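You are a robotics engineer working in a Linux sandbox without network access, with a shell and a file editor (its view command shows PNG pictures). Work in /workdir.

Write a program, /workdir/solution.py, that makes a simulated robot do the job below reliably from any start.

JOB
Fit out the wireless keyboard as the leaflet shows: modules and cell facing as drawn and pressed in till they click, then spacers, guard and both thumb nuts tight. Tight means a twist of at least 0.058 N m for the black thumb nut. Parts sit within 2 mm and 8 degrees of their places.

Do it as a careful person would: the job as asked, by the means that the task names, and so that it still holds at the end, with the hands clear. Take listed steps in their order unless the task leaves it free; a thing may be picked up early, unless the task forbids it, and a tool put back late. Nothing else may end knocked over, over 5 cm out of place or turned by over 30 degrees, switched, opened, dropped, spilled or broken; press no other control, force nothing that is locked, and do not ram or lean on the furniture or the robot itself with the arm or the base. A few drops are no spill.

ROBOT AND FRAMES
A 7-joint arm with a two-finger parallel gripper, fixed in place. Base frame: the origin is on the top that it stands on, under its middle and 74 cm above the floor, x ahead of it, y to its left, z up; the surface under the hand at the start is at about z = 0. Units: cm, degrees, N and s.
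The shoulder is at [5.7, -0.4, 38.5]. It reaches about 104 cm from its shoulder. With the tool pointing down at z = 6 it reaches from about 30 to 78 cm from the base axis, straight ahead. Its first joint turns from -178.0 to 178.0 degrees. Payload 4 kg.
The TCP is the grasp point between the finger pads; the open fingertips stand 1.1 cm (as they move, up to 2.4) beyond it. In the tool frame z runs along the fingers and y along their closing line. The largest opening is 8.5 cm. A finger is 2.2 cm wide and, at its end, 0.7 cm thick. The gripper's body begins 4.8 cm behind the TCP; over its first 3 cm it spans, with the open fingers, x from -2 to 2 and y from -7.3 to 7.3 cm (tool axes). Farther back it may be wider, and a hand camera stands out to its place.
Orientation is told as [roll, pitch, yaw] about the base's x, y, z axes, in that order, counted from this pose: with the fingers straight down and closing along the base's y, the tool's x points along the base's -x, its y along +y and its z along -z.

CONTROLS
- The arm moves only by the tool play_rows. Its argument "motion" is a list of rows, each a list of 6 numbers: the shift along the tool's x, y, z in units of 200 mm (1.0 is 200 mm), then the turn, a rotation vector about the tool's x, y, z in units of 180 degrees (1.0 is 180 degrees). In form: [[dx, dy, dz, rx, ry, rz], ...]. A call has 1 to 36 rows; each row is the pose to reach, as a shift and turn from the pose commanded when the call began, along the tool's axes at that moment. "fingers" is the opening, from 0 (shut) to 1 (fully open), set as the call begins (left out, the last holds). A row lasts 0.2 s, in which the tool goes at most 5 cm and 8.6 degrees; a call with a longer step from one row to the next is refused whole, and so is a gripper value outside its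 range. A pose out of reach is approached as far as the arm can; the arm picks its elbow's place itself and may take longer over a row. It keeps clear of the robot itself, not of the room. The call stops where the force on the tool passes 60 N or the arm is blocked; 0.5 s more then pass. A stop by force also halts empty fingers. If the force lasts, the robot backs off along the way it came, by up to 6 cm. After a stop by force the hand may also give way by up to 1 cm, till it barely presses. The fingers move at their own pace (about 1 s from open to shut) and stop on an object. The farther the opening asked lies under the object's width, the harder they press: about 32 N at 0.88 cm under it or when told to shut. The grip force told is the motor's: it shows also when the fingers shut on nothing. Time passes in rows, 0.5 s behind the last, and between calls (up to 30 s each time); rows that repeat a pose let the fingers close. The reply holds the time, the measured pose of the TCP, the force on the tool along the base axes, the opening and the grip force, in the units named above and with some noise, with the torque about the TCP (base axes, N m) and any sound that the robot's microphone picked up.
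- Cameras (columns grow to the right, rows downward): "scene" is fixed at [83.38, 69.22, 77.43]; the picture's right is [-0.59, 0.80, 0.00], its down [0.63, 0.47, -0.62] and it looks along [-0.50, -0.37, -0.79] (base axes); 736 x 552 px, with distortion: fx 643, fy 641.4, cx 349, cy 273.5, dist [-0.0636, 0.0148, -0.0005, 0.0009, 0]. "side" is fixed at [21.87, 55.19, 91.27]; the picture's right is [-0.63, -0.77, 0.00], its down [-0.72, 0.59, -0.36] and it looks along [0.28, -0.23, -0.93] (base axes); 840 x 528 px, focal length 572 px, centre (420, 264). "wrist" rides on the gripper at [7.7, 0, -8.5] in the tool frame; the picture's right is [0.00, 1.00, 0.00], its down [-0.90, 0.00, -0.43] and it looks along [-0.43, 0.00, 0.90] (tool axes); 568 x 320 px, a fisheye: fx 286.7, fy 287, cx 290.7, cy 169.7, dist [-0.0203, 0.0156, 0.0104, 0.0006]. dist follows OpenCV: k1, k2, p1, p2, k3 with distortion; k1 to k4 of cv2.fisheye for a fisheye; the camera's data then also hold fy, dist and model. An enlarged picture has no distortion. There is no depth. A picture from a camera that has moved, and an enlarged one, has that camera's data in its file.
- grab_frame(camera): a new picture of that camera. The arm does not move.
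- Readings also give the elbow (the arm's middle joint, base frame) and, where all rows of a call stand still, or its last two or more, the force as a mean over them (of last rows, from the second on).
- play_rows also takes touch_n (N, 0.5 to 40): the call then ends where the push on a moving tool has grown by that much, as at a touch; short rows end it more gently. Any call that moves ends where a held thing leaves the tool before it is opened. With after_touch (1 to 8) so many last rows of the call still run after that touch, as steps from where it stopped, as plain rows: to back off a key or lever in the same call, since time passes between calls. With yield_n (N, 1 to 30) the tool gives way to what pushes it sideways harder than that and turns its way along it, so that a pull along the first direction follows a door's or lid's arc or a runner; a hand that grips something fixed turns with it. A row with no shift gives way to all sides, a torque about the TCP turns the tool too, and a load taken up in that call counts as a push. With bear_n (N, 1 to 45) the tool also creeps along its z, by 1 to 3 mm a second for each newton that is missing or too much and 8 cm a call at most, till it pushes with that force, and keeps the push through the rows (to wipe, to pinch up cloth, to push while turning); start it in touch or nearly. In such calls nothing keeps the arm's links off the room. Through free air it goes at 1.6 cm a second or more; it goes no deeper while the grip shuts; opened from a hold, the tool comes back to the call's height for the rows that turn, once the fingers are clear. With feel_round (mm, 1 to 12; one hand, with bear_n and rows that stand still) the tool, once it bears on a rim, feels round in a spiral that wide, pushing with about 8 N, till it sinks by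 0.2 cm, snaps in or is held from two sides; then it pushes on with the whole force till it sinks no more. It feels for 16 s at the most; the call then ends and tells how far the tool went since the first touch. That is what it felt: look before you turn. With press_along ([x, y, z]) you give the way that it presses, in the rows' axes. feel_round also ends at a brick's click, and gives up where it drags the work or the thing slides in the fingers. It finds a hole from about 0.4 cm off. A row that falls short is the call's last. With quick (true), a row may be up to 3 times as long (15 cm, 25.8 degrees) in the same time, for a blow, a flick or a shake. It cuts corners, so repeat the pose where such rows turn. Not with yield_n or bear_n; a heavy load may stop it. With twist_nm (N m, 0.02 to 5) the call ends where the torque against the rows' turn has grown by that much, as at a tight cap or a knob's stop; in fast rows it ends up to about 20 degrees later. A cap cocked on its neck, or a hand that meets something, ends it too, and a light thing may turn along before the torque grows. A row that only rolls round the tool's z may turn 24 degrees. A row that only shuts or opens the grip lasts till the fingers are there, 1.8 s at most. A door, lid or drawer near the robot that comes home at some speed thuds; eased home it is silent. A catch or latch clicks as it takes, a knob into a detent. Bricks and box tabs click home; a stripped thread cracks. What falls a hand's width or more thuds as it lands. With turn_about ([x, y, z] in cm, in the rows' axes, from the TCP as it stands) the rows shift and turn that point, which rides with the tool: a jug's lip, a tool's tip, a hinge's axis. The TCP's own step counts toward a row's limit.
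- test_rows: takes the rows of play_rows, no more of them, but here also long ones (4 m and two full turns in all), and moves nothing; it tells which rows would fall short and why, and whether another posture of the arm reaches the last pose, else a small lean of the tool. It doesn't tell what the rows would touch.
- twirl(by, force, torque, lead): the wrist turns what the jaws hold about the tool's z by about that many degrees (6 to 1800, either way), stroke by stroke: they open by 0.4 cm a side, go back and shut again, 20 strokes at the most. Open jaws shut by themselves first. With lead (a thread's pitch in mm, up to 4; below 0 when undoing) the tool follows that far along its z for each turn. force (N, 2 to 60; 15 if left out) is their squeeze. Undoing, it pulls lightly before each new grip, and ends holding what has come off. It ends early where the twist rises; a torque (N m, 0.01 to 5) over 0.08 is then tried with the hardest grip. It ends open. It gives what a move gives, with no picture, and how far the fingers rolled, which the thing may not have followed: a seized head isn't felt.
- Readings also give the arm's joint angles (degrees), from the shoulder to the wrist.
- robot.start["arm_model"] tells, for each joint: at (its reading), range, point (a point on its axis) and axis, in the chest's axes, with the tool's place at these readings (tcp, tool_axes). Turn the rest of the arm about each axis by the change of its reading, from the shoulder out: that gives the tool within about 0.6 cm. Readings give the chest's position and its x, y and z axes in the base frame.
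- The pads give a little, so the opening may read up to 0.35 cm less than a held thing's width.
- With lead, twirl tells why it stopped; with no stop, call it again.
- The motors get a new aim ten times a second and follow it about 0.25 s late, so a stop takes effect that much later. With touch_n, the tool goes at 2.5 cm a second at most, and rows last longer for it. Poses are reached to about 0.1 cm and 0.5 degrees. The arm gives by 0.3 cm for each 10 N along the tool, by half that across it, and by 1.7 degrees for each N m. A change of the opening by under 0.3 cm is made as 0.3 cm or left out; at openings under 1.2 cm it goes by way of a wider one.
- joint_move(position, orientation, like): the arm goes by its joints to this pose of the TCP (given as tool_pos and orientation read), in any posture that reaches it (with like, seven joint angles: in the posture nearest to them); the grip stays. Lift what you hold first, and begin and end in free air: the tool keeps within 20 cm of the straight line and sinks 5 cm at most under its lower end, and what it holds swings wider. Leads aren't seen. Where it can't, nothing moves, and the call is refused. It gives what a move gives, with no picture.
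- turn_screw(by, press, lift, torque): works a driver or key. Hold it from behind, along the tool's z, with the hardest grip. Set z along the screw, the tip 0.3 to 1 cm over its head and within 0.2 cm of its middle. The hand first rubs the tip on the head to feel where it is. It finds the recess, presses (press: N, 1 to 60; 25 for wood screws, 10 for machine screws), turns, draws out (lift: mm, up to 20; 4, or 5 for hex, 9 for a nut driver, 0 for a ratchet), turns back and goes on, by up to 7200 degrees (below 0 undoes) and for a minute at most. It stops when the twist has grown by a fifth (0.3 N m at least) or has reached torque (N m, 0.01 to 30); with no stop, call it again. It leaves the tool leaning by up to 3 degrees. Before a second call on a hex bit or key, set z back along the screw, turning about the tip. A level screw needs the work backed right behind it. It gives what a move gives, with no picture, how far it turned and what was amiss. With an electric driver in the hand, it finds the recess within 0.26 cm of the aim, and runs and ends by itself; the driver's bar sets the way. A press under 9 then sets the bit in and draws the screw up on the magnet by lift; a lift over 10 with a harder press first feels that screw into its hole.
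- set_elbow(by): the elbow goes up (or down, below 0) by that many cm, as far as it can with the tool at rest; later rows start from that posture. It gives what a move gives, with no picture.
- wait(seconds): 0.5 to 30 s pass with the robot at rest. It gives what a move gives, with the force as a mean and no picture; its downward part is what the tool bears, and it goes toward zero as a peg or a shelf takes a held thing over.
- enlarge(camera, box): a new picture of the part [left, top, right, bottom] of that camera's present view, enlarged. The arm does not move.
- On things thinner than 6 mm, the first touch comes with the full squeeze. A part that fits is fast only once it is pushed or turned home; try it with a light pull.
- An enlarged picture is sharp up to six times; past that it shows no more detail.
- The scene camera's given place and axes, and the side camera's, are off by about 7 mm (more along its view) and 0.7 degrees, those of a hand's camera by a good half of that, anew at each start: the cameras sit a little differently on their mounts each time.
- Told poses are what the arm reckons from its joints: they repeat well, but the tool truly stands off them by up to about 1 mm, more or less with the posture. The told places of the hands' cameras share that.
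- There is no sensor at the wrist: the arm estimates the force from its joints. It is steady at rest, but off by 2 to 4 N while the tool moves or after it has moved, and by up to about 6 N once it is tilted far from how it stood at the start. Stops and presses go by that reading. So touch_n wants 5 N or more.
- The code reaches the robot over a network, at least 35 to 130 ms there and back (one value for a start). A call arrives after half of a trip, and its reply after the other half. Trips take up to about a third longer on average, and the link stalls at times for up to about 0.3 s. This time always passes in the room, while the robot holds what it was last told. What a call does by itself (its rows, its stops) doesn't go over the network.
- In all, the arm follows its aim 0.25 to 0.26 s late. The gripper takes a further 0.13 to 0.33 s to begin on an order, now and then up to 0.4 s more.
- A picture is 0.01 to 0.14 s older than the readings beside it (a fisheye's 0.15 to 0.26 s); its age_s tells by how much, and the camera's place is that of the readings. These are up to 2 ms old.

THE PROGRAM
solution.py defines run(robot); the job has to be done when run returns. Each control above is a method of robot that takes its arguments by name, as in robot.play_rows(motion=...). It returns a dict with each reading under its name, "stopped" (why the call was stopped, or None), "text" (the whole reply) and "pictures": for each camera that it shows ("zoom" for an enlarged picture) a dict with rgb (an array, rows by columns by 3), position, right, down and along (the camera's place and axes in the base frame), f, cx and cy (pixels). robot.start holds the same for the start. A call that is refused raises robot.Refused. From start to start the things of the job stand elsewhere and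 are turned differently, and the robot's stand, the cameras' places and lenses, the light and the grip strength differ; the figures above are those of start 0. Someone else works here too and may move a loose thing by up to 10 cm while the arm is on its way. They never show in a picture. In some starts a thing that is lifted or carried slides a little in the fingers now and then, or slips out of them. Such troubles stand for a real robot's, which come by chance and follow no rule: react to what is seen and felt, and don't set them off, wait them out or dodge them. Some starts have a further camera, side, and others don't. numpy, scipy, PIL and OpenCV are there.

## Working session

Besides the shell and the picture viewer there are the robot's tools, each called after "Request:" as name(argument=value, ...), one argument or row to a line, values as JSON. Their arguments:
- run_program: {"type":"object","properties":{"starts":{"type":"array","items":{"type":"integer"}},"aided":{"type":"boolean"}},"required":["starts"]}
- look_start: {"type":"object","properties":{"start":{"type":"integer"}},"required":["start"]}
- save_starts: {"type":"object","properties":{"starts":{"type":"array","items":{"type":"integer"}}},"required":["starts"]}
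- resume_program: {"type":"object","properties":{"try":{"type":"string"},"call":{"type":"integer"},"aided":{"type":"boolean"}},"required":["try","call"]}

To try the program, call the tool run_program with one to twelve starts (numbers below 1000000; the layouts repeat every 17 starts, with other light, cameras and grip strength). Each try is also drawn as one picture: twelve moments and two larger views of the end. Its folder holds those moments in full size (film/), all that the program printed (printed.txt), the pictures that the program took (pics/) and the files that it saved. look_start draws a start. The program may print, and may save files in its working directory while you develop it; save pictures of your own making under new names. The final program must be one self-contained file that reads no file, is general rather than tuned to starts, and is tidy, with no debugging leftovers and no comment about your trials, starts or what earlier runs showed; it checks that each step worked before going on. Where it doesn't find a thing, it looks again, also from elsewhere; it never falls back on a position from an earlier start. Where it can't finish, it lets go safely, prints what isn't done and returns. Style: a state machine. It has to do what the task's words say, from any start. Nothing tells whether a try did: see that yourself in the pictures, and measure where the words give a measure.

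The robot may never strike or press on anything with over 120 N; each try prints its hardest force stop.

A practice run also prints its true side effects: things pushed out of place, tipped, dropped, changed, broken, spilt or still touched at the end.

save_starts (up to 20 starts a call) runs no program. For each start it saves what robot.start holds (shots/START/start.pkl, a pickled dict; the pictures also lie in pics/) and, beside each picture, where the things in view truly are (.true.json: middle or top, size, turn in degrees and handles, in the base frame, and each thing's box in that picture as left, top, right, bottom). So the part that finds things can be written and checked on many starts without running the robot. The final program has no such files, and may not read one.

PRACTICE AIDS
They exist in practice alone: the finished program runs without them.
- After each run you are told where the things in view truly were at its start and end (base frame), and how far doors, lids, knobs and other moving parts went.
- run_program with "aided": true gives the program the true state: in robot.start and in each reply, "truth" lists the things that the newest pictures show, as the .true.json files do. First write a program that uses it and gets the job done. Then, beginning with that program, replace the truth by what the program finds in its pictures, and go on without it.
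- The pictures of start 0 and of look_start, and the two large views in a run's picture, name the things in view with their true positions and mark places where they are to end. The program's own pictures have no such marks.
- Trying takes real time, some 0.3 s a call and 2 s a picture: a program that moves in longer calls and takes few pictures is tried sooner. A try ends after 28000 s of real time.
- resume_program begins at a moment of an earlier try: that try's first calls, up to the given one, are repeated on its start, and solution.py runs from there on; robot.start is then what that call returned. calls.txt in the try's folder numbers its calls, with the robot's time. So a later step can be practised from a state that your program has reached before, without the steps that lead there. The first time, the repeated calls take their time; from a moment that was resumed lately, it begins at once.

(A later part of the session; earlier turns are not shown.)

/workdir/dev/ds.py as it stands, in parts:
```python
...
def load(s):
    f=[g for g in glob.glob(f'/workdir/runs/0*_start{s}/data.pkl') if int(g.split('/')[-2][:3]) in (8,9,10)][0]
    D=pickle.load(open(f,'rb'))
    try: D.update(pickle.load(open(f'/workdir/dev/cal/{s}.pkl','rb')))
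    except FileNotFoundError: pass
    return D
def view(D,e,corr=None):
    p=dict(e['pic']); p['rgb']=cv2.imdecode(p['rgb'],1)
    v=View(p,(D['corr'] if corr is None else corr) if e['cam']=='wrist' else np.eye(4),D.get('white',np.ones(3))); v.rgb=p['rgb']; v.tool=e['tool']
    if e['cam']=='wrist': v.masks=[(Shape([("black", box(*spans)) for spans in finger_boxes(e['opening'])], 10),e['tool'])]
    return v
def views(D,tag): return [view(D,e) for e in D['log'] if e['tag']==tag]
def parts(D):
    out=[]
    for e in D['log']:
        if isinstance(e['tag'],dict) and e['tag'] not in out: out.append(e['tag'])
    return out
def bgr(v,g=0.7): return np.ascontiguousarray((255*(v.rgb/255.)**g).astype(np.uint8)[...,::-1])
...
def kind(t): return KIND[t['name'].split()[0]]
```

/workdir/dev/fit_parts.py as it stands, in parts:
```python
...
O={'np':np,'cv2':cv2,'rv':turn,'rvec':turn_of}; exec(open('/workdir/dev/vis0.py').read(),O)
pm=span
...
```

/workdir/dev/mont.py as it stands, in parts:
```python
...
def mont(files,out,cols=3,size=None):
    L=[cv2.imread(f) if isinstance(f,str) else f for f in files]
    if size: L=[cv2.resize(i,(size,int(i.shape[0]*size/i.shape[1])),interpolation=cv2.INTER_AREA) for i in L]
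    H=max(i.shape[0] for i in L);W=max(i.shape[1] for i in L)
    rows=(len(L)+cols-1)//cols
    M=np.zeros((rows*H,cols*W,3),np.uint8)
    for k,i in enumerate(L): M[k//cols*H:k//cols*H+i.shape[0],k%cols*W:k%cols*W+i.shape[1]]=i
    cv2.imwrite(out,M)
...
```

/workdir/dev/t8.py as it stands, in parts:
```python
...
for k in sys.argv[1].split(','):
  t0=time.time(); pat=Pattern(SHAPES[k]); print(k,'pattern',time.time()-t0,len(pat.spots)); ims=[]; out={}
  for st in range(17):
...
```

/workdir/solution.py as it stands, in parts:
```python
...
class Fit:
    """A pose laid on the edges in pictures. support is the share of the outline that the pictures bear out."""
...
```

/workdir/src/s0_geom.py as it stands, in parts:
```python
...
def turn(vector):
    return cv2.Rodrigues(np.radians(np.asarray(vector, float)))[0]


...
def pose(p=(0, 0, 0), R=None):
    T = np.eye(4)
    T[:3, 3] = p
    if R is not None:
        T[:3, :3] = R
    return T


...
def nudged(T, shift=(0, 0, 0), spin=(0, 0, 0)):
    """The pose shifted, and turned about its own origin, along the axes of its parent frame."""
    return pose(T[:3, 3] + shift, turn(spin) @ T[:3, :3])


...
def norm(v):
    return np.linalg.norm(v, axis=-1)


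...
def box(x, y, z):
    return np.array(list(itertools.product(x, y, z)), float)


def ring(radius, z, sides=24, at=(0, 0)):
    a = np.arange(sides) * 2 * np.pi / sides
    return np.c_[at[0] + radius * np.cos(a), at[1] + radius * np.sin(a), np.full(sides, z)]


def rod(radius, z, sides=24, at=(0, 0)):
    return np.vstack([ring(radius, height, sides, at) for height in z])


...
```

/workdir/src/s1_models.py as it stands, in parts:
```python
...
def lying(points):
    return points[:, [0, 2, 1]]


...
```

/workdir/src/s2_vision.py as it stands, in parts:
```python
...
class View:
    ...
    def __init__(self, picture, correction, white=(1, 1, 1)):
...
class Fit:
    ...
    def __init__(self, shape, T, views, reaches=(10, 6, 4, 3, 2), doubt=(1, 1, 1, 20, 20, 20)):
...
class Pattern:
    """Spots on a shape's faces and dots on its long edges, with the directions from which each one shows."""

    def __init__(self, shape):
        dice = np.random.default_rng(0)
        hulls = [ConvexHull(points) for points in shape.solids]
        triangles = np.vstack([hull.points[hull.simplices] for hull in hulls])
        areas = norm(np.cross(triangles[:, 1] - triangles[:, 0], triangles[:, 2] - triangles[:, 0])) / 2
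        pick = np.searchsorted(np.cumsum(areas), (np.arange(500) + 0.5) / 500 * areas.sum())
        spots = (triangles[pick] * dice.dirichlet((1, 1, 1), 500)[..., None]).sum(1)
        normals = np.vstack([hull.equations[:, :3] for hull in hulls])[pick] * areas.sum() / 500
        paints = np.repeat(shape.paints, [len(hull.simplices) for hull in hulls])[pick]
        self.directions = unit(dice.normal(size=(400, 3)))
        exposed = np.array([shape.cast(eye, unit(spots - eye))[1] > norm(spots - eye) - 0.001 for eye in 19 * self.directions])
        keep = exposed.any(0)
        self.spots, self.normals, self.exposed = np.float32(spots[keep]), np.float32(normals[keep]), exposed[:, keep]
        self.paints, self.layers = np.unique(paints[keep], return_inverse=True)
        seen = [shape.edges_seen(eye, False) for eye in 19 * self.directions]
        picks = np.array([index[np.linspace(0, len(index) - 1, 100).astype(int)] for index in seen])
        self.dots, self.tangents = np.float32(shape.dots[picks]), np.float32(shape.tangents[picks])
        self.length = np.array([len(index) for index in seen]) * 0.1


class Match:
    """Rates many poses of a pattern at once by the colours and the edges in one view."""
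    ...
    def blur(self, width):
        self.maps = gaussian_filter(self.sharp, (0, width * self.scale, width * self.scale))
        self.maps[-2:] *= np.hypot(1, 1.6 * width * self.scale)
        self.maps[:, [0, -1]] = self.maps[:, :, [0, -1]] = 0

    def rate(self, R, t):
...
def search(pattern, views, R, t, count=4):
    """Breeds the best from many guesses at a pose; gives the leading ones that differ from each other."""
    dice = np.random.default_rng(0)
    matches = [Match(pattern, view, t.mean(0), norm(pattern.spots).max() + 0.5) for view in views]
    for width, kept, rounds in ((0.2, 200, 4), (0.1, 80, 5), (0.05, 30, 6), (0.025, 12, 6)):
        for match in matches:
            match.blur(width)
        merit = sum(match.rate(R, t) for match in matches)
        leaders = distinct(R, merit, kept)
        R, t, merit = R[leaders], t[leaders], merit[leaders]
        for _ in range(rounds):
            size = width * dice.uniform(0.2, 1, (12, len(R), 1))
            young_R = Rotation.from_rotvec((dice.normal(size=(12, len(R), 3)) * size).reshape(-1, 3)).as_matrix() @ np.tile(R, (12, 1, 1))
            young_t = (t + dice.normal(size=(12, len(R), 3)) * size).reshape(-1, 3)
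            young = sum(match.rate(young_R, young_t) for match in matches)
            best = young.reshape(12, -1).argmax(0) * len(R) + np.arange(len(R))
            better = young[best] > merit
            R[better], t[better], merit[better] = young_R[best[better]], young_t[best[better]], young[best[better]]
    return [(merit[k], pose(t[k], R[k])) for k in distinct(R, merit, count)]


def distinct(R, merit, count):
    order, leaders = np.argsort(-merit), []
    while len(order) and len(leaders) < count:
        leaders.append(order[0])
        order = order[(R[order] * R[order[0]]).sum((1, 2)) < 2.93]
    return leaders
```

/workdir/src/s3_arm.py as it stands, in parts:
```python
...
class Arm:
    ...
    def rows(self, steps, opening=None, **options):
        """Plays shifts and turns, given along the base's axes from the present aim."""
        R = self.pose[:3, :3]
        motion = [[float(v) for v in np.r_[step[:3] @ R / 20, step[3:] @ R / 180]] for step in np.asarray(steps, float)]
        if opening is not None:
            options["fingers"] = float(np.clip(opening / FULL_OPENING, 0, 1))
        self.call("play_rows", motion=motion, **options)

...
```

View /workdir/v/nut.png

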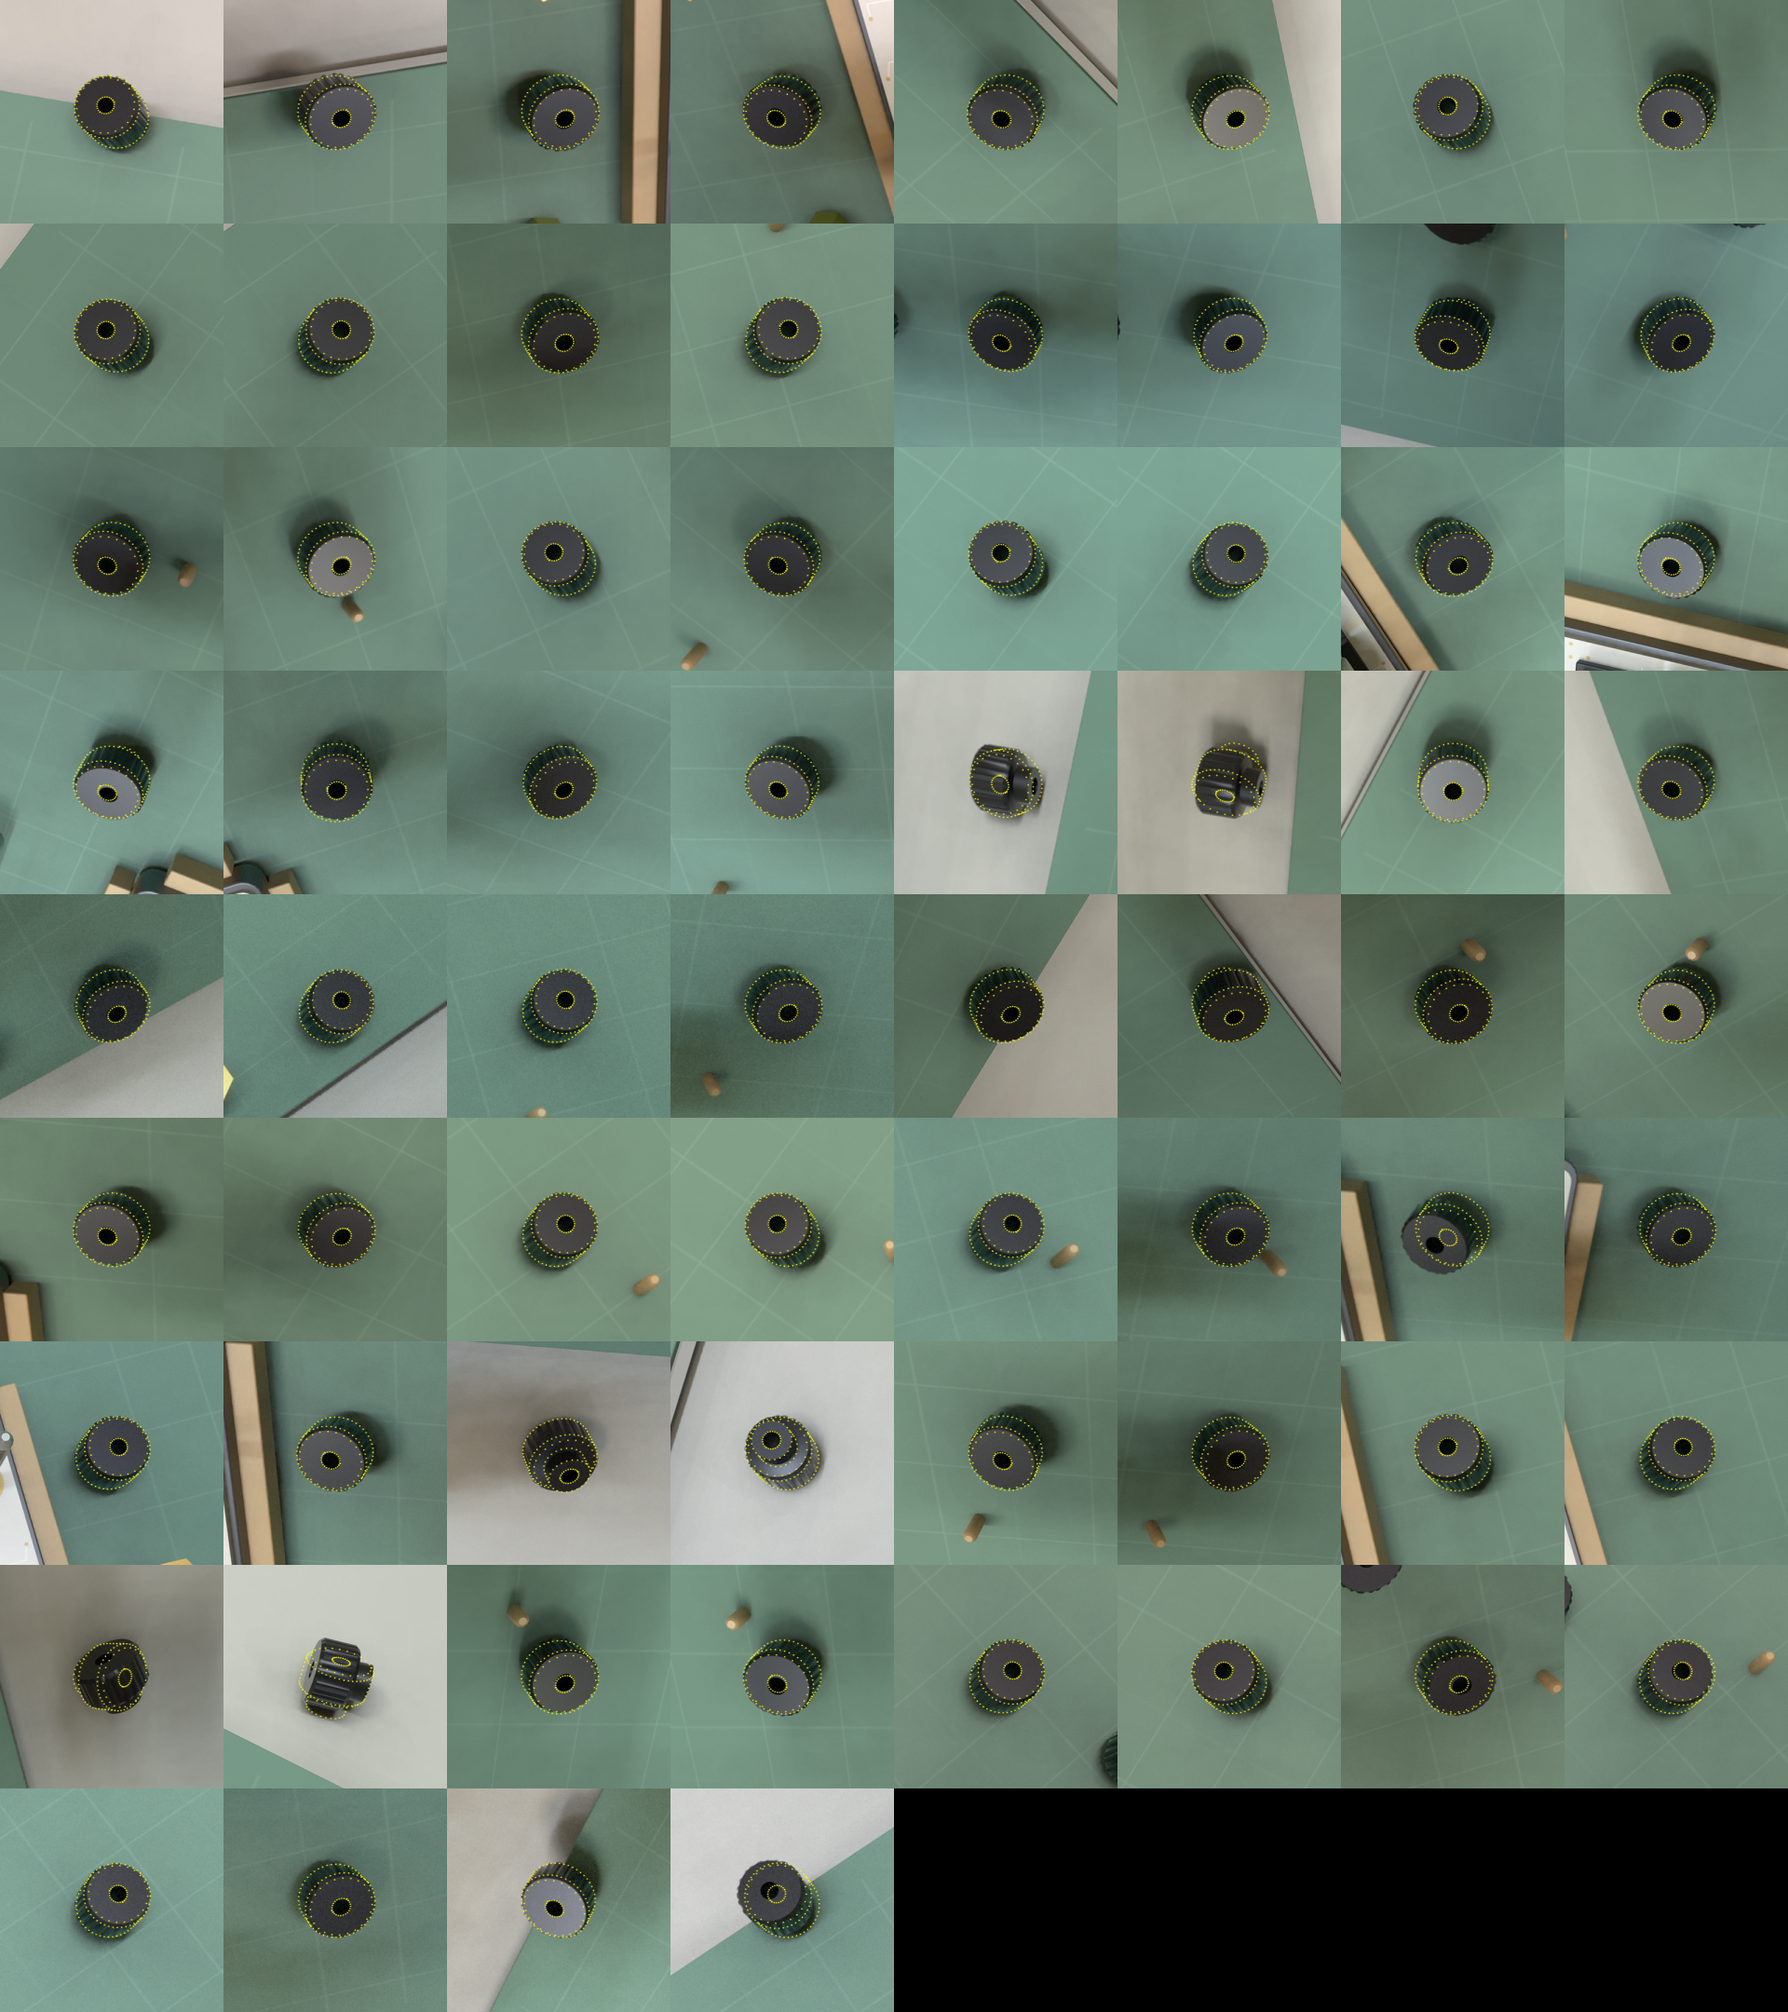

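```bash
cd /workdir && python3 - <<'EOF'
p='src/s2_vision.py'; s=open(p).read()
a=s.index('def distinct')
s=s[:a]+'''def distinct(marks, merit, count):
    order, leaders = np.argsort(-merit), []
    while len(order) and len(leaders) < count:
        leaders.append(order[0])
        order = order[norm(marks[order] - marks[order[0]]).max(1) > 0.3]
    return leaders
'''
s=s.replace('distinct(R, merit, kept)','distinct(pattern.marks @ R.transpose(0, 2, 1) + t[:, None], merit, kept)').replace('distinct(R, merit, count)]','distinct(pattern.marks @ R.transpose(0, 2, 1) + t[:, None], merit, count)]')
s=s.replace('''    def __init__(self, shape):
        dice''','''    def __init__(self, shape, marks):
        self.marks = np.array(marks)
        dice''')
open(p,'w').write(s)
p='dev/t8.py'; s=open(p).read()
s=s.replace('Pattern(SHAPES[k])','Pattern(SHAPES[k],MARKS[k])').replace('RESTS=','MARKS=dict(blue=[1.5*Y,-1.5*Y,X],red=[1.5*Y,-1.5*Y,X],purple=[1.5*Y,-1.5*Y,X],cell=[2*Y,-2*Y],spacer=[Z,-Z],nut=[Z,-Z])\nRESTS=')
open(p,'w').write(s)
EOF
export OMP_NUM_THREADS=1 OPENBLAS_NUM_THREADS=1; (python3 dev/t8.py spacer 2 > /tmp/o1 2>&1 &  python3 dev/t8.py nut 2 > /tmp/o2 2>&1; wait); cat /tmp/o1 | awk '{print $1,$3,$5}' | tr '\n' ';'; cat /tmp/o2 | cut -c1-130
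```

```text
spacer 0.15884804725646973 ;0 0 0;0 0 -180;1 0 -180;1 0 -180;2 90 0;2 0 0;3 0 -180;3 0 0;4 0 -180;4 0 0;5 52 -76;5 0 -1;6 0 -180;6 0 -180;7 0 0;7 0 -180;8 0 0;8 0 0;9 0 -180;9 0 -180;10 0 0;10 0 -180;11 0 -180;11 0 -180;12 0 -180;12 0 -180;13 0 -1;13 0 0;14 0 -180;14 0 0;15 0 0;15 90 0;16 0 0;16 0 -180;nut pattern 0.2840261459350586 357
0 tilt 0 err -1 yaw -34 [0.06 0.01 0.13] [5.9, 4.3, 4.1, 3.9] [0.56 0.6  0.37 0.6  0.32 0.37 0.32 0.28] 0.8 0.2
0 tilt 0 err -1 yaw 143 [-0.01  0.    0.15] [4.4, 3.5, 3.3, 3.3] [0.56 0.43 0.26 0.26 0.6  0.54 0.36 0.36] 0.8 0.1
1 tilt 0 err -1 yaw 111 [ 0.   -0.    0.19] [3.9, 2.8, 2.3, 2.3] [0.6  0.59 0.33 0.56 0.22 0.28 0.23] 0.8 0.1
1 tilt 0 err -1 yaw 100 [-0.05  0.    0.17] [6.0, 5.7, 4.5, 4.4] [0.6  0.58 0.61 0.62 0.3  0.45 0.36 0.5 ] 0.7 0.1
2 tilt 0 err -1 yaw -158 [ 0.09 -0.08  0.28] [5.7, 4.6, 4.3, 4.1] [0.62 0.63 0.42 0.62 0.37 0.37 0.27 0.29] 0.7 0.2
2 tilt 0 err -1 yaw 135 [-0.03 -0.11  0.28] [5.8, 4.4, 4.0, 3.9] [0.66 0.66 0.28 0.66 0.33 0.3 ] 0.8 0.1
3 tilt 0 err -1 yaw -124 [-0.02  0.01  0.12] [3.9, 3.0, 2.8, 2.6] [0.54 0.54 0.54 0.57 0.23 0.23 0.28 0.27] 0.8 0.1
3 tilt 0 err -2 yaw -83 [-0.06  0.04  0.08] [3.9, 3.1, 2.7, 2.6] [0.54 0.55 0.56 0.55 0.23 0.22] 0.7 0.1
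4 tilt 0 err -1 yaw 29 [ 0.1  -0.04  0.14] [5.4, 5.0, 4.9, 4.0] [0.52 0.51 0.53 0.51 0.52 0.53 0.32 0.38] 0.7 0.2
4 tilt 0 err -1 yaw 70 [0.05 0.09 0.07] [5.3, 3.8, 3.6, 3.6] [0.57 0.54 0.32 0.32 0.27 0.5  0.29 0.27] 0.8 0.2
5 tilt 0 err -2 yaw 40 [-0.02  0.09  0.17] [5.9, 4.4, 4.3, 4.1] [0.64 0.59 0.25 0.27 0.35 0.36 0.31 0.31] 0.8 0.2
5 tilt 0 err -3 yaw 91 [-0.02  0.12  0.16] [3.1, 2.9, 2.8, 2.3] [0.51 0.51 0.52 0.51 0.48 0.5  0.24 0.37] 0.7 0.2
6 tilt 0 err -3 yaw 28 [0.06 0.01 0.15] [4.1, 3.4, 3.1, 3.0] [0.54 0.55 0.27 0.24 0.23 0.26] 0.8 0.1
6 tilt 0 err -1 yaw -16 [-0.02  0.07  0.08] [5.4, 4.6, 4.0, 3.9] [0.55 0.6  0.57 0.53 0.58 0.57 0.3  0.33] 0.8 0.2
7 tilt 90 err 73 yaw 149 [-0.14 -0.06 -0.09] [4.0, 3.9, 3.9, 3.8] [0.33 0.32 0.37 0.34 0.33] 0.8 0.1
7 tilt 0 err -1 yaw 102 [-0.06 -0.    0.17] [4.7, 4.1, 3.0, 2.8] [0.57 0.57 0.56 0.56 0.29 0.31 0.22] 0.8 0.1
8 tilt 0 err 0 yaw -18 [0.   0.04 0.26] [5.3, 4.7, 4.2, 4.1] [0.59 0.6  0.61 0.6  0.37 0.44 0.33 0.61] 0.7 0.1
8 tilt 0 err -1 yaw -95 [0.02 0.04 0.24] [5.9, 5.2, 4.1, 4.1] [0.61 0.66 0.66 0.63 0.43 0.43 0.38 0.32] 0.7 0.1
9 tilt 0 err -1 yaw 162 [ 0.01 -0.01  0.15] [4.2, 4.1, 4.0, 4.0] [0.57 0.38 0.2  0.26 0.3 ] 0.7 0.1
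9 tilt 0 err -3 yaw 10 [0.02 0.04 0.06] [4.9, 4.8, 4.0, 4.0] [0.54 0.55 0.56 0.54 0.52 0.53 0.54 0.55] 0.7 0.1
10 tilt 0 err -1 yaw 159 [0.05 0.06 0.23] [4.4, 3.3, 2.8, 2.8] [0.62 0.62 0.62 0.62 0.33 0.32 0.28 0.43] 0.7 0.1
10 tilt 0 err -1 yaw -28 [0.12 0.09 0.06] [6.3, 5.5, 4.4, 4.3] [0.61 0.61 0.61 0.61 0.61 0.62 0.34 0.34] 0.7 0.1
11 tilt 0 err -1 yaw 102 [-0.05 -0.    0.19] [5.9, 4.5, 3.8, 3.7] [0.63 0.61 0.62 0.63 0.28 0.33 0.3 ] 0.8 0.1
11 tilt 0 err -1 yaw -108 [-0.05  0.09  0.35] [3.6, 3.3, 3.3, 3.2] [0.32 0.38 0.35 0.39 0.4  0.42 0.36 0.36] 0.7 0.1
12 tilt 0 err -1 yaw 29 [-0.04 -0.08  0.11] [4.2, 4.1, 3.6, 3.5] [0.63 0.63 0.62 0.61 0.35 0.36 0.6  0.64] 0.7 0.1
12 tilt 180 err 1 yaw 78 [-0.02  0.04 -0.27] [5.6, 4.5, 4.2, 3.9] [0.6  0.6  0.45 0.45 0.34 0.41 0.34 0.38] 0.7 0.1
13 tilt 0 err -2 yaw 103 [ 0.04 -0.01  0.04] [5.0, 4.4, 4.1, 3.8] [0.5  0.46 0.47 0.44 0.33 0.44 0.49 0.44] 0.7 0.1
13 tilt 0 err -1 yaw -164 [ 0.1  -0.03  0.22] [5.0, 4.3, 3.7, 3.6] [0.66 0.67 0.64 0.67 0.31 0.66 0.65 0.64] 0.7 0.1
14 tilt 90 err 56 yaw -67 [ 0.06  0.07 -0.2 ] [3.9, 3.9, 3.8, 3.8] [0.38 0.34 0.35 0.37 0.34 0.35] 0.7 0.1
14 tilt 0 err -1 yaw 44 [-0.01  0.09  0.3 ] [5.4, 4.4, 4.0, 4.0] [0.57 0.52 0.33 0.44 0.24 0.3  0.4 ] 0.7 0.1
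15 tilt 0 err -1 yaw 150 [ 0.03 -0.06  0.2 ] [4.5, 3.4, 3.1, 3.0] [0.65 0.66 0.66 0.66 0.35 0.37 0.36 0.35] 0.8 0.1
15 tilt 0 err 0 yaw -136 [ 0.03 -0.08  0.26] [3.0, 2.5, 2.4, 2.1] [0.51 0.41 0.45 0.37 0.33 0.43 0.29 0.3 ] 0.7 0.1
16 tilt 0 err -1 yaw -48 [-0.02  0.06  0.11] [5.7, 5.0, 4.3, 3.9] [0.61 0.62 0.64 0.64 0.44 0.61 0.36] 0.7 0.1
16 tilt 0 err -2 yaw -77 [ 0.08 -0.03  0.3 ] [4.8, 4.5, 3.9, 3.9] [0.41 0.28 0.24 0.26 0.39 0.41 0.33 0.32] 0.8 0.1
```

```bash
cd /workdir && cat > dev/t9.py <<'EOF'
exec(open('/workdir/dev/ds.py').read())
for k in ('nut','spacer'):
  pat=Pattern(SHAPES[k],[Z,-Z]); rows=[]
  for st in range(17):
    D=load(st); prev=None
    for e in D['log']:
        t=e['tag']; dq=None if prev is None else e['q']-prev; prev=e['q']
        if not isinstance(t,dict) or kind(t)!=k or t['tilt']: continue
        v=view(D,e); T=pose([*t['centre'][:2],t['foot_top_z'][0]+ORIGIN[k]],turn(Z*t['yaw']))
        m=Match(pat,v,T[:3,3],1.5); m.blur(0.03)
        g=box(np.arange(-.6,.6,.03),np.arange(-.6,.6,.03),[0]); r=m.rate(np.tile(T[:3,:3],(len(g),1,1)),T[:3,3]+g)
        f=Fit(SHAPES[k],nudged(T,g[r.argmax()]),[v],(6,4,3,2),(1,1,.001,.01,.01,5)); d=f.pose[:3,3]-T[:3,3]
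        rows.append(d)
        if norm(d)>0.17: print(k,st,d.round(2),round(f.support,2),e['q'].round(),dq.round(),e['pic'].get('age_s'))
  print(np.std(rows,0),np.mean(rows,0))
EOF
python3 dev/t9.py
```

```text
nut 16 [ 0.19 -0.06  0.  ] 0.59 [38. 71.  0. 38. 10. 82. 40.] [ 19.  -4.  -2.   8.  12.   7. -22.] 0.247
[0.064 0.057 0.   ] [0.025 0.014 0.   ]
spacer 0 [0.05 0.18 0.  ] 0.37 [ 66.  43.  -0. 106.  18.  41.  38.] [  5.   4.   1. -13.  -6.   8.   3.] 0.194
spacer 4 [ 0.14  0.14 -0.  ] 0.32 [24. 62. -0. 63. 14. 64. 48.] [ 12.  -7.  -1.  19.  15.  -3. -20.] 0.193
spacer 7 [-0.19  0.05 -0.  ] 0.25 [ 66.  76.   1.  26.  10.  68. 131.] [ 12.   5.   3. -12.   9.  -2. -14.] 0.17
spacer 8 [0.24 0.02 0.  ] 0.35 [  17.   72.    2.   37.   -2.   71. -156.] [-20.  18. -42. -17.  32. -12.   6.] 0.213
spacer 10 [ 0.14  0.11 -0.  ] 0.3 [28. 63. -0. 57. 16. 66. 64.] [  3.   2.  -2.  28.  17. -24. -31.] 0.168
spacer 10 [0.23 0.17 0.  ] 0.3 [ 31.  68.  -1.  46.  17.  63. 102.] [ 10.  10.  -1. -26.  17.  12. -18.] 0.195
spacer 13 [-0.18  0.07 -0.  ] 0.13 [  4.  48.  -2.  95.   3.  36. 132.] [ -7.  -9.  -2.  23.   3. -14.  23.] 0.183
spacer 14 [-0.09  0.19  0.  ] 0.37 [ 75.  42.   0. 118.  44.  21.  64.] [ 3. -1. -0.  9. 45. -6. 35.] 0.188
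spacer 16 [ 0.14 -0.1   0.  ] 0.16 [35. 57.  1. 72. 19. 48. 93.] [-5. -1.  1.  5. -0. -5.  5.] 0.244
[0.076 0.069 0.   ] [0.011 0.029 0.   ]
```

```bash
cd /workdir && cat > dev/t10.py <<'EOF'
exec(open('/workdir/dev/ds.py').read())
k='nut'; pat=Pattern(SHAPES[k],[Z,-Z]); ims=[]
for st,i in ((7,0),(14,0),(11,1),(16,1)):
    D=load(st); t=[t for t in parts(D) if kind(t)==k][i]
    for v in views(D,t)[:2]:
        m=Match(pat,v,np.array(t['centre']),1.5); m.blur(0.025)
        ims.append(cv2.resize(bgr(v)[144:424,144:424],(240,240)))
        for a in (m.maps[0],m.maps[1],np.hypot(m.maps[2],m.maps[3])*2-1): ims.append(cv2.resize(np.dstack([np.clip(a[36:106,36:106]*127+128,0,255).astype(np.uint8)]*3),(240,240),interpolation=cv2.INTER_NEAREST))
mont(ims,'/workdir/v/a.png',8)
EOF
python3 dev/t10.py
```

```text
(no output)
```

View /workdir/v/a.png

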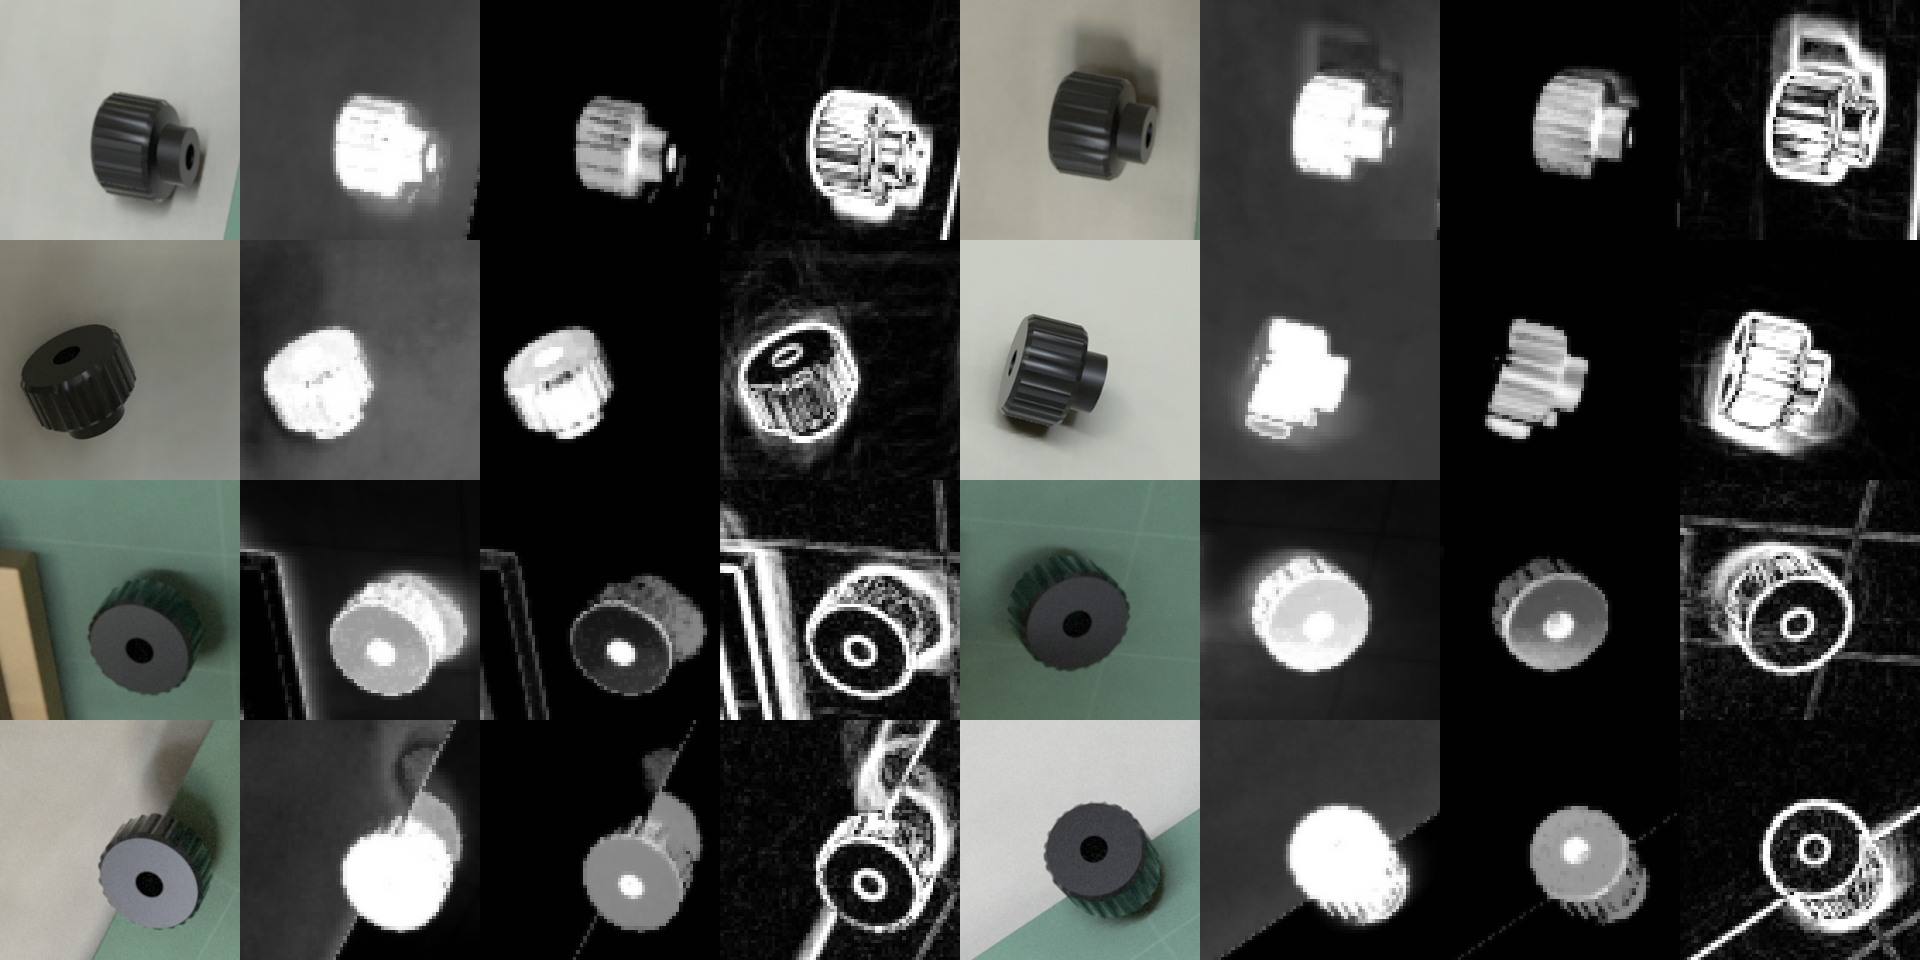

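```bash
cd /workdir && cat > dev/fit2.py <<'EOF'
exec(open('/workdir/dev/fit_parts.py').read().split("if __name__")[0])
k=sys.argv[1]; PO=pickle.load(open(f'/workdir/dev/cal/{k}.pkl','rb')); G=[]
pat=Pattern(SHAPES[k],[Z,-Z])
for st in map(int,sys.argv[2].split(',')):
    D=load(st)
    for t in parts(D):
        if kind(t)!=k: continue
        V=views(D,t); T=PO[st,str(t['centre'])]
        if k=='nut' and t['tilt']==90:
            M=[Match(pat,v,np.array(t['centre']),1.5) for v in V]; [m.blur(0.03) for m in M]
            R=np.array([turn(Z*a)@turn(X*90) for a in range(0,360,3)]); tt=t['centre']+R[:,:,2]*0.2
            r=sum(m.rate(R,tt) for m in M); T=pose(tt[r.argmax()],R[r.argmax()]); print(r.max())
        f=Fit(SHAPES[k],T,V,(10,8,6,4,3,2),(1,1,1,2,2,5)); print(st,t['tilt'],round(f.support,2),end='; ')
        if f.support<0.45 and t['tilt']!=90: continue
        for v,s in zip(V,f.slips): v.centre=v.centre+s
        G.append([[O['View'](dict(rgb=v.rgb,f=v.f,cx=v.centre[0],cy=v.centre[1]),v.pose[:3,:3],v.pose[:3,3]) for v in V],f.pose[:3,:3],f.pose[:3,3]]); PO[st,str(t['centre'])]=f.pose
pickle.dump(PO,open(f'/workdir/dev/cal/{k}.pkl','wb'))
def mod(P,row,n):
    S=[(box(pm(P['w']),pm(P['l']),(P['z0'],0.08)),'pcb')]
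    for sx in (-1,1):
        S.append((box(pm(P['hw'],sx*row),pm(P['hl']),(P['hz'],P['z0'])),'black'))
        for j in range(n):
            y=(j-(n-1)/2)*.254
            S.append((box(pm(P['pw'],sx*row),pm(P['pw'],y),(P['pz'],P['hz'])),'gold'))
            if k!='purple': S.append((rod(.097,(.08,.082),12,(sx*row,y)),'gold'))
    for c in 'uc':
        if c+'w' in P: S.append((box(pm(P[c+'w']),(P[c+'0'],P[c+'1']),(.08,P[c+'z'])),'x'))
    return S
base=dict(z0=-.08,hz=-.33,pz=-.93,hw=.125,pw=.034)
if k=='blue': P=dict(base,w=.9,l=1.65,hl=1.524,uw=.43,u0=1.02,u1=1.73,uz=.39,cw=.35,c0=-.6,c1=.1,cz=.17); build=lambda P:mod(P,.762,12)
if k=='red': P=dict(base,w=.8,l=1.4,hl=.762,uw=.49,u0=-1.19,u1=.28,uz=.31); build=lambda P:mod(P,.635,6)
if k=='purple': P=dict(base,w=.7,l=1.9,hl=1.143,uw=.6,u0=-1.8,u1=1.2,uz=.29,cw=.45,c0=1.2,c1=1.91,cz=.19); build=lambda P:mod(P,.381,9)
if k=='nut':
    P=dict(r=.79,z0=-.33,z1=.33,rt=.7,rb=.7,zb=-.42,rc=.47,zc=-.88,h=.21)
    build=lambda P:[(np.vstack([rod(P['r'],(P['z0'],P['z1'])),ring(P['rt'],.42),ring(P['rb'],P['zb'])]),'b'),(rod(P['rc'],(P['zc'],P['zb'])),'b'),(rod(P['h'],(P['zc']-.002,.422)),'h')]
if k=='spacer':
    P=dict(r=.6,l=1.0,h=.23); build=lambda P:[(rod(P['r'],pm(P['l']),6),'g'),(rod(P['h'],pm(P['l']+.002),6),'h')]
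if k=='cell':
    P=dict(r=.7,y0=-2.3,y1=1.2,y2=2.35,rs=.68,rn=.27,yn=2.5,ye=-2.5); build=lambda P:[(lying(rod(P['r'],(P['y0'],P['y1']))),'g'),(lying(rod(P['r'],(P['y1'],P['y2']))),'r'),(lying(rod(P['rs'],(P['ye'],P['y0']))),'s'),(lying(rod(P['rn'],(P['y2'],P['yn']))),'s')]
P,m=O['fit_shape'](build,P,list(P),G,Ls=(5,4,3,3,2,2),spacing=0.08,prior=0.05)
print([round(float(g[2][2]),2) for g in G])
mont([O['overlay'](m,v,g[1],g[2],1.5,480 if k not in('nut','spacer') else 360) for g in G[:4] for v in g[0]],f'/workdir/v/{k}.png',4)
EOF
export OMP_NUM_THREADS=1 OPENBLAS_NUM_THREADS=1; (python3 dev/fit2.py nut 7,14,12,5,2,8;python3 dev/fit2.py spacer 2,5,15,1,9; python3 dev/fit2.py cell 2,5,15,1,9,12,4; python3 dev/fit2.py blue 7,10,4,5,6,9,11,12 ) > /tmp/o1 2>&1 & (python3 dev/fit2.py red 2,12,9,0,1,5,8; python3 dev/fit2.py purple 0,4,5,9,11,12,15,16) > /tmp/o2 2>&1; wait; cat /tmp/o1 /tmp/o2
```

```text
2.607971555646509
7 90 0.4; 7 0 0.57; 4.0802096087485555
14 90 0.27; 14 0 0.46; 12 0 0.54; 12 180 0.59; 5 0 0.58; 5 0 0.57; 2 0 0.55; 2 0 0.64; 8 0 0.6; 8 0 0.63; inl 0.77 r=0.796 z0=-0.395 z1=0.319 rt=0.736 rb=0.723? zb=-0.429 rc=0.463 zc=-0.894 h=0.212
[0.71, 1.87, 0.76, 1.93, 1.86, 0.41, 1.96, 1.91, 1.98, 1.89, 1.95, 1.92]
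2 90 0.96; 2 0 0.81; 5 52 0.92; 5 0 0.86; 15 0 0.87; 15 90 0.95; 1 0 0.9; 1 0 0.93; 9 0 0.9; 9 0 0.91; inl 0.95 r=0.603 l=1.000 h=0.219
[0.55, 2.05, 1.15, 2.01, 2.07, 0.46, 2.02, 1.99, 1.99, 1.98]
2 0 0.53; 5 0 0.62; 15 0 0.41; 1 0 0.67; 9 0 0.48; 12 0 0.53; 4 0 0.59; inl 0.74 r=0.710 y0=-2.325? y1=1.253? y2=2.334? rs=0.709 rn=0.270 yn=2.462? ye=-2.474?
[1.76, 1.74, 1.68, 1.72, 1.62, 1.74]
7 173 0.56; 10 173 0.77; 4 0 0.84; 5 0 0.9; 6 0 0.86; 9 0 0.93; 11 0 0.86; 12 0 0.86; inl 0.84 z0=-0.079 hz=-0.334 pz=-0.874 hw=0.120 pw=0.036 w=0.904 l=1.652 hl=1.517 uw=0.407 u0=1.044 u1=1.701 uz=0.397 cw=0.351 c0=-0.599 c1=0.102 cz=0.172
[0.21, 0.19, 1.93, 1.88, 1.89, 1.91, 1.89, 1.91]
2 180 0.85; 12 45 0.79; 9 9 0.84; 0 0 0.81; 1 0 0.86; 5 0 0.86; 8 0 0.86; inl 0.83 z0=-0.081 hz=-0.321 pz=-0.877 hw=0.123 pw=0.036 w=0.803 l=1.399 hl=0.756 uw=0.484 u0=-1.181 u1=0.284 uz=0.304
[0.34, 1.03, 2.07, 2.01, 1.96, 1.92, 2.01]
0 180 0.81; 4 69 0.38; 5 32 0.82; 9 180 0.8; 11 180 0.84; 12 0 0.77; 15 5 0.85; 16 0 0.84; inl 0.82 z0=-0.085 hz=-0.334 pz=-0.883 hw=0.126 pw=0.036 w=0.703 l=1.903 hl=1.138 uw=0.596 u0=-1.796 u1=1.194 uz=0.294 cw=0.450 c0=1.209 c1=1.913 cz=0.196
[0.32, 1.26, 0.22, 0.25, 1.88, 0.97, 1.83]
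```

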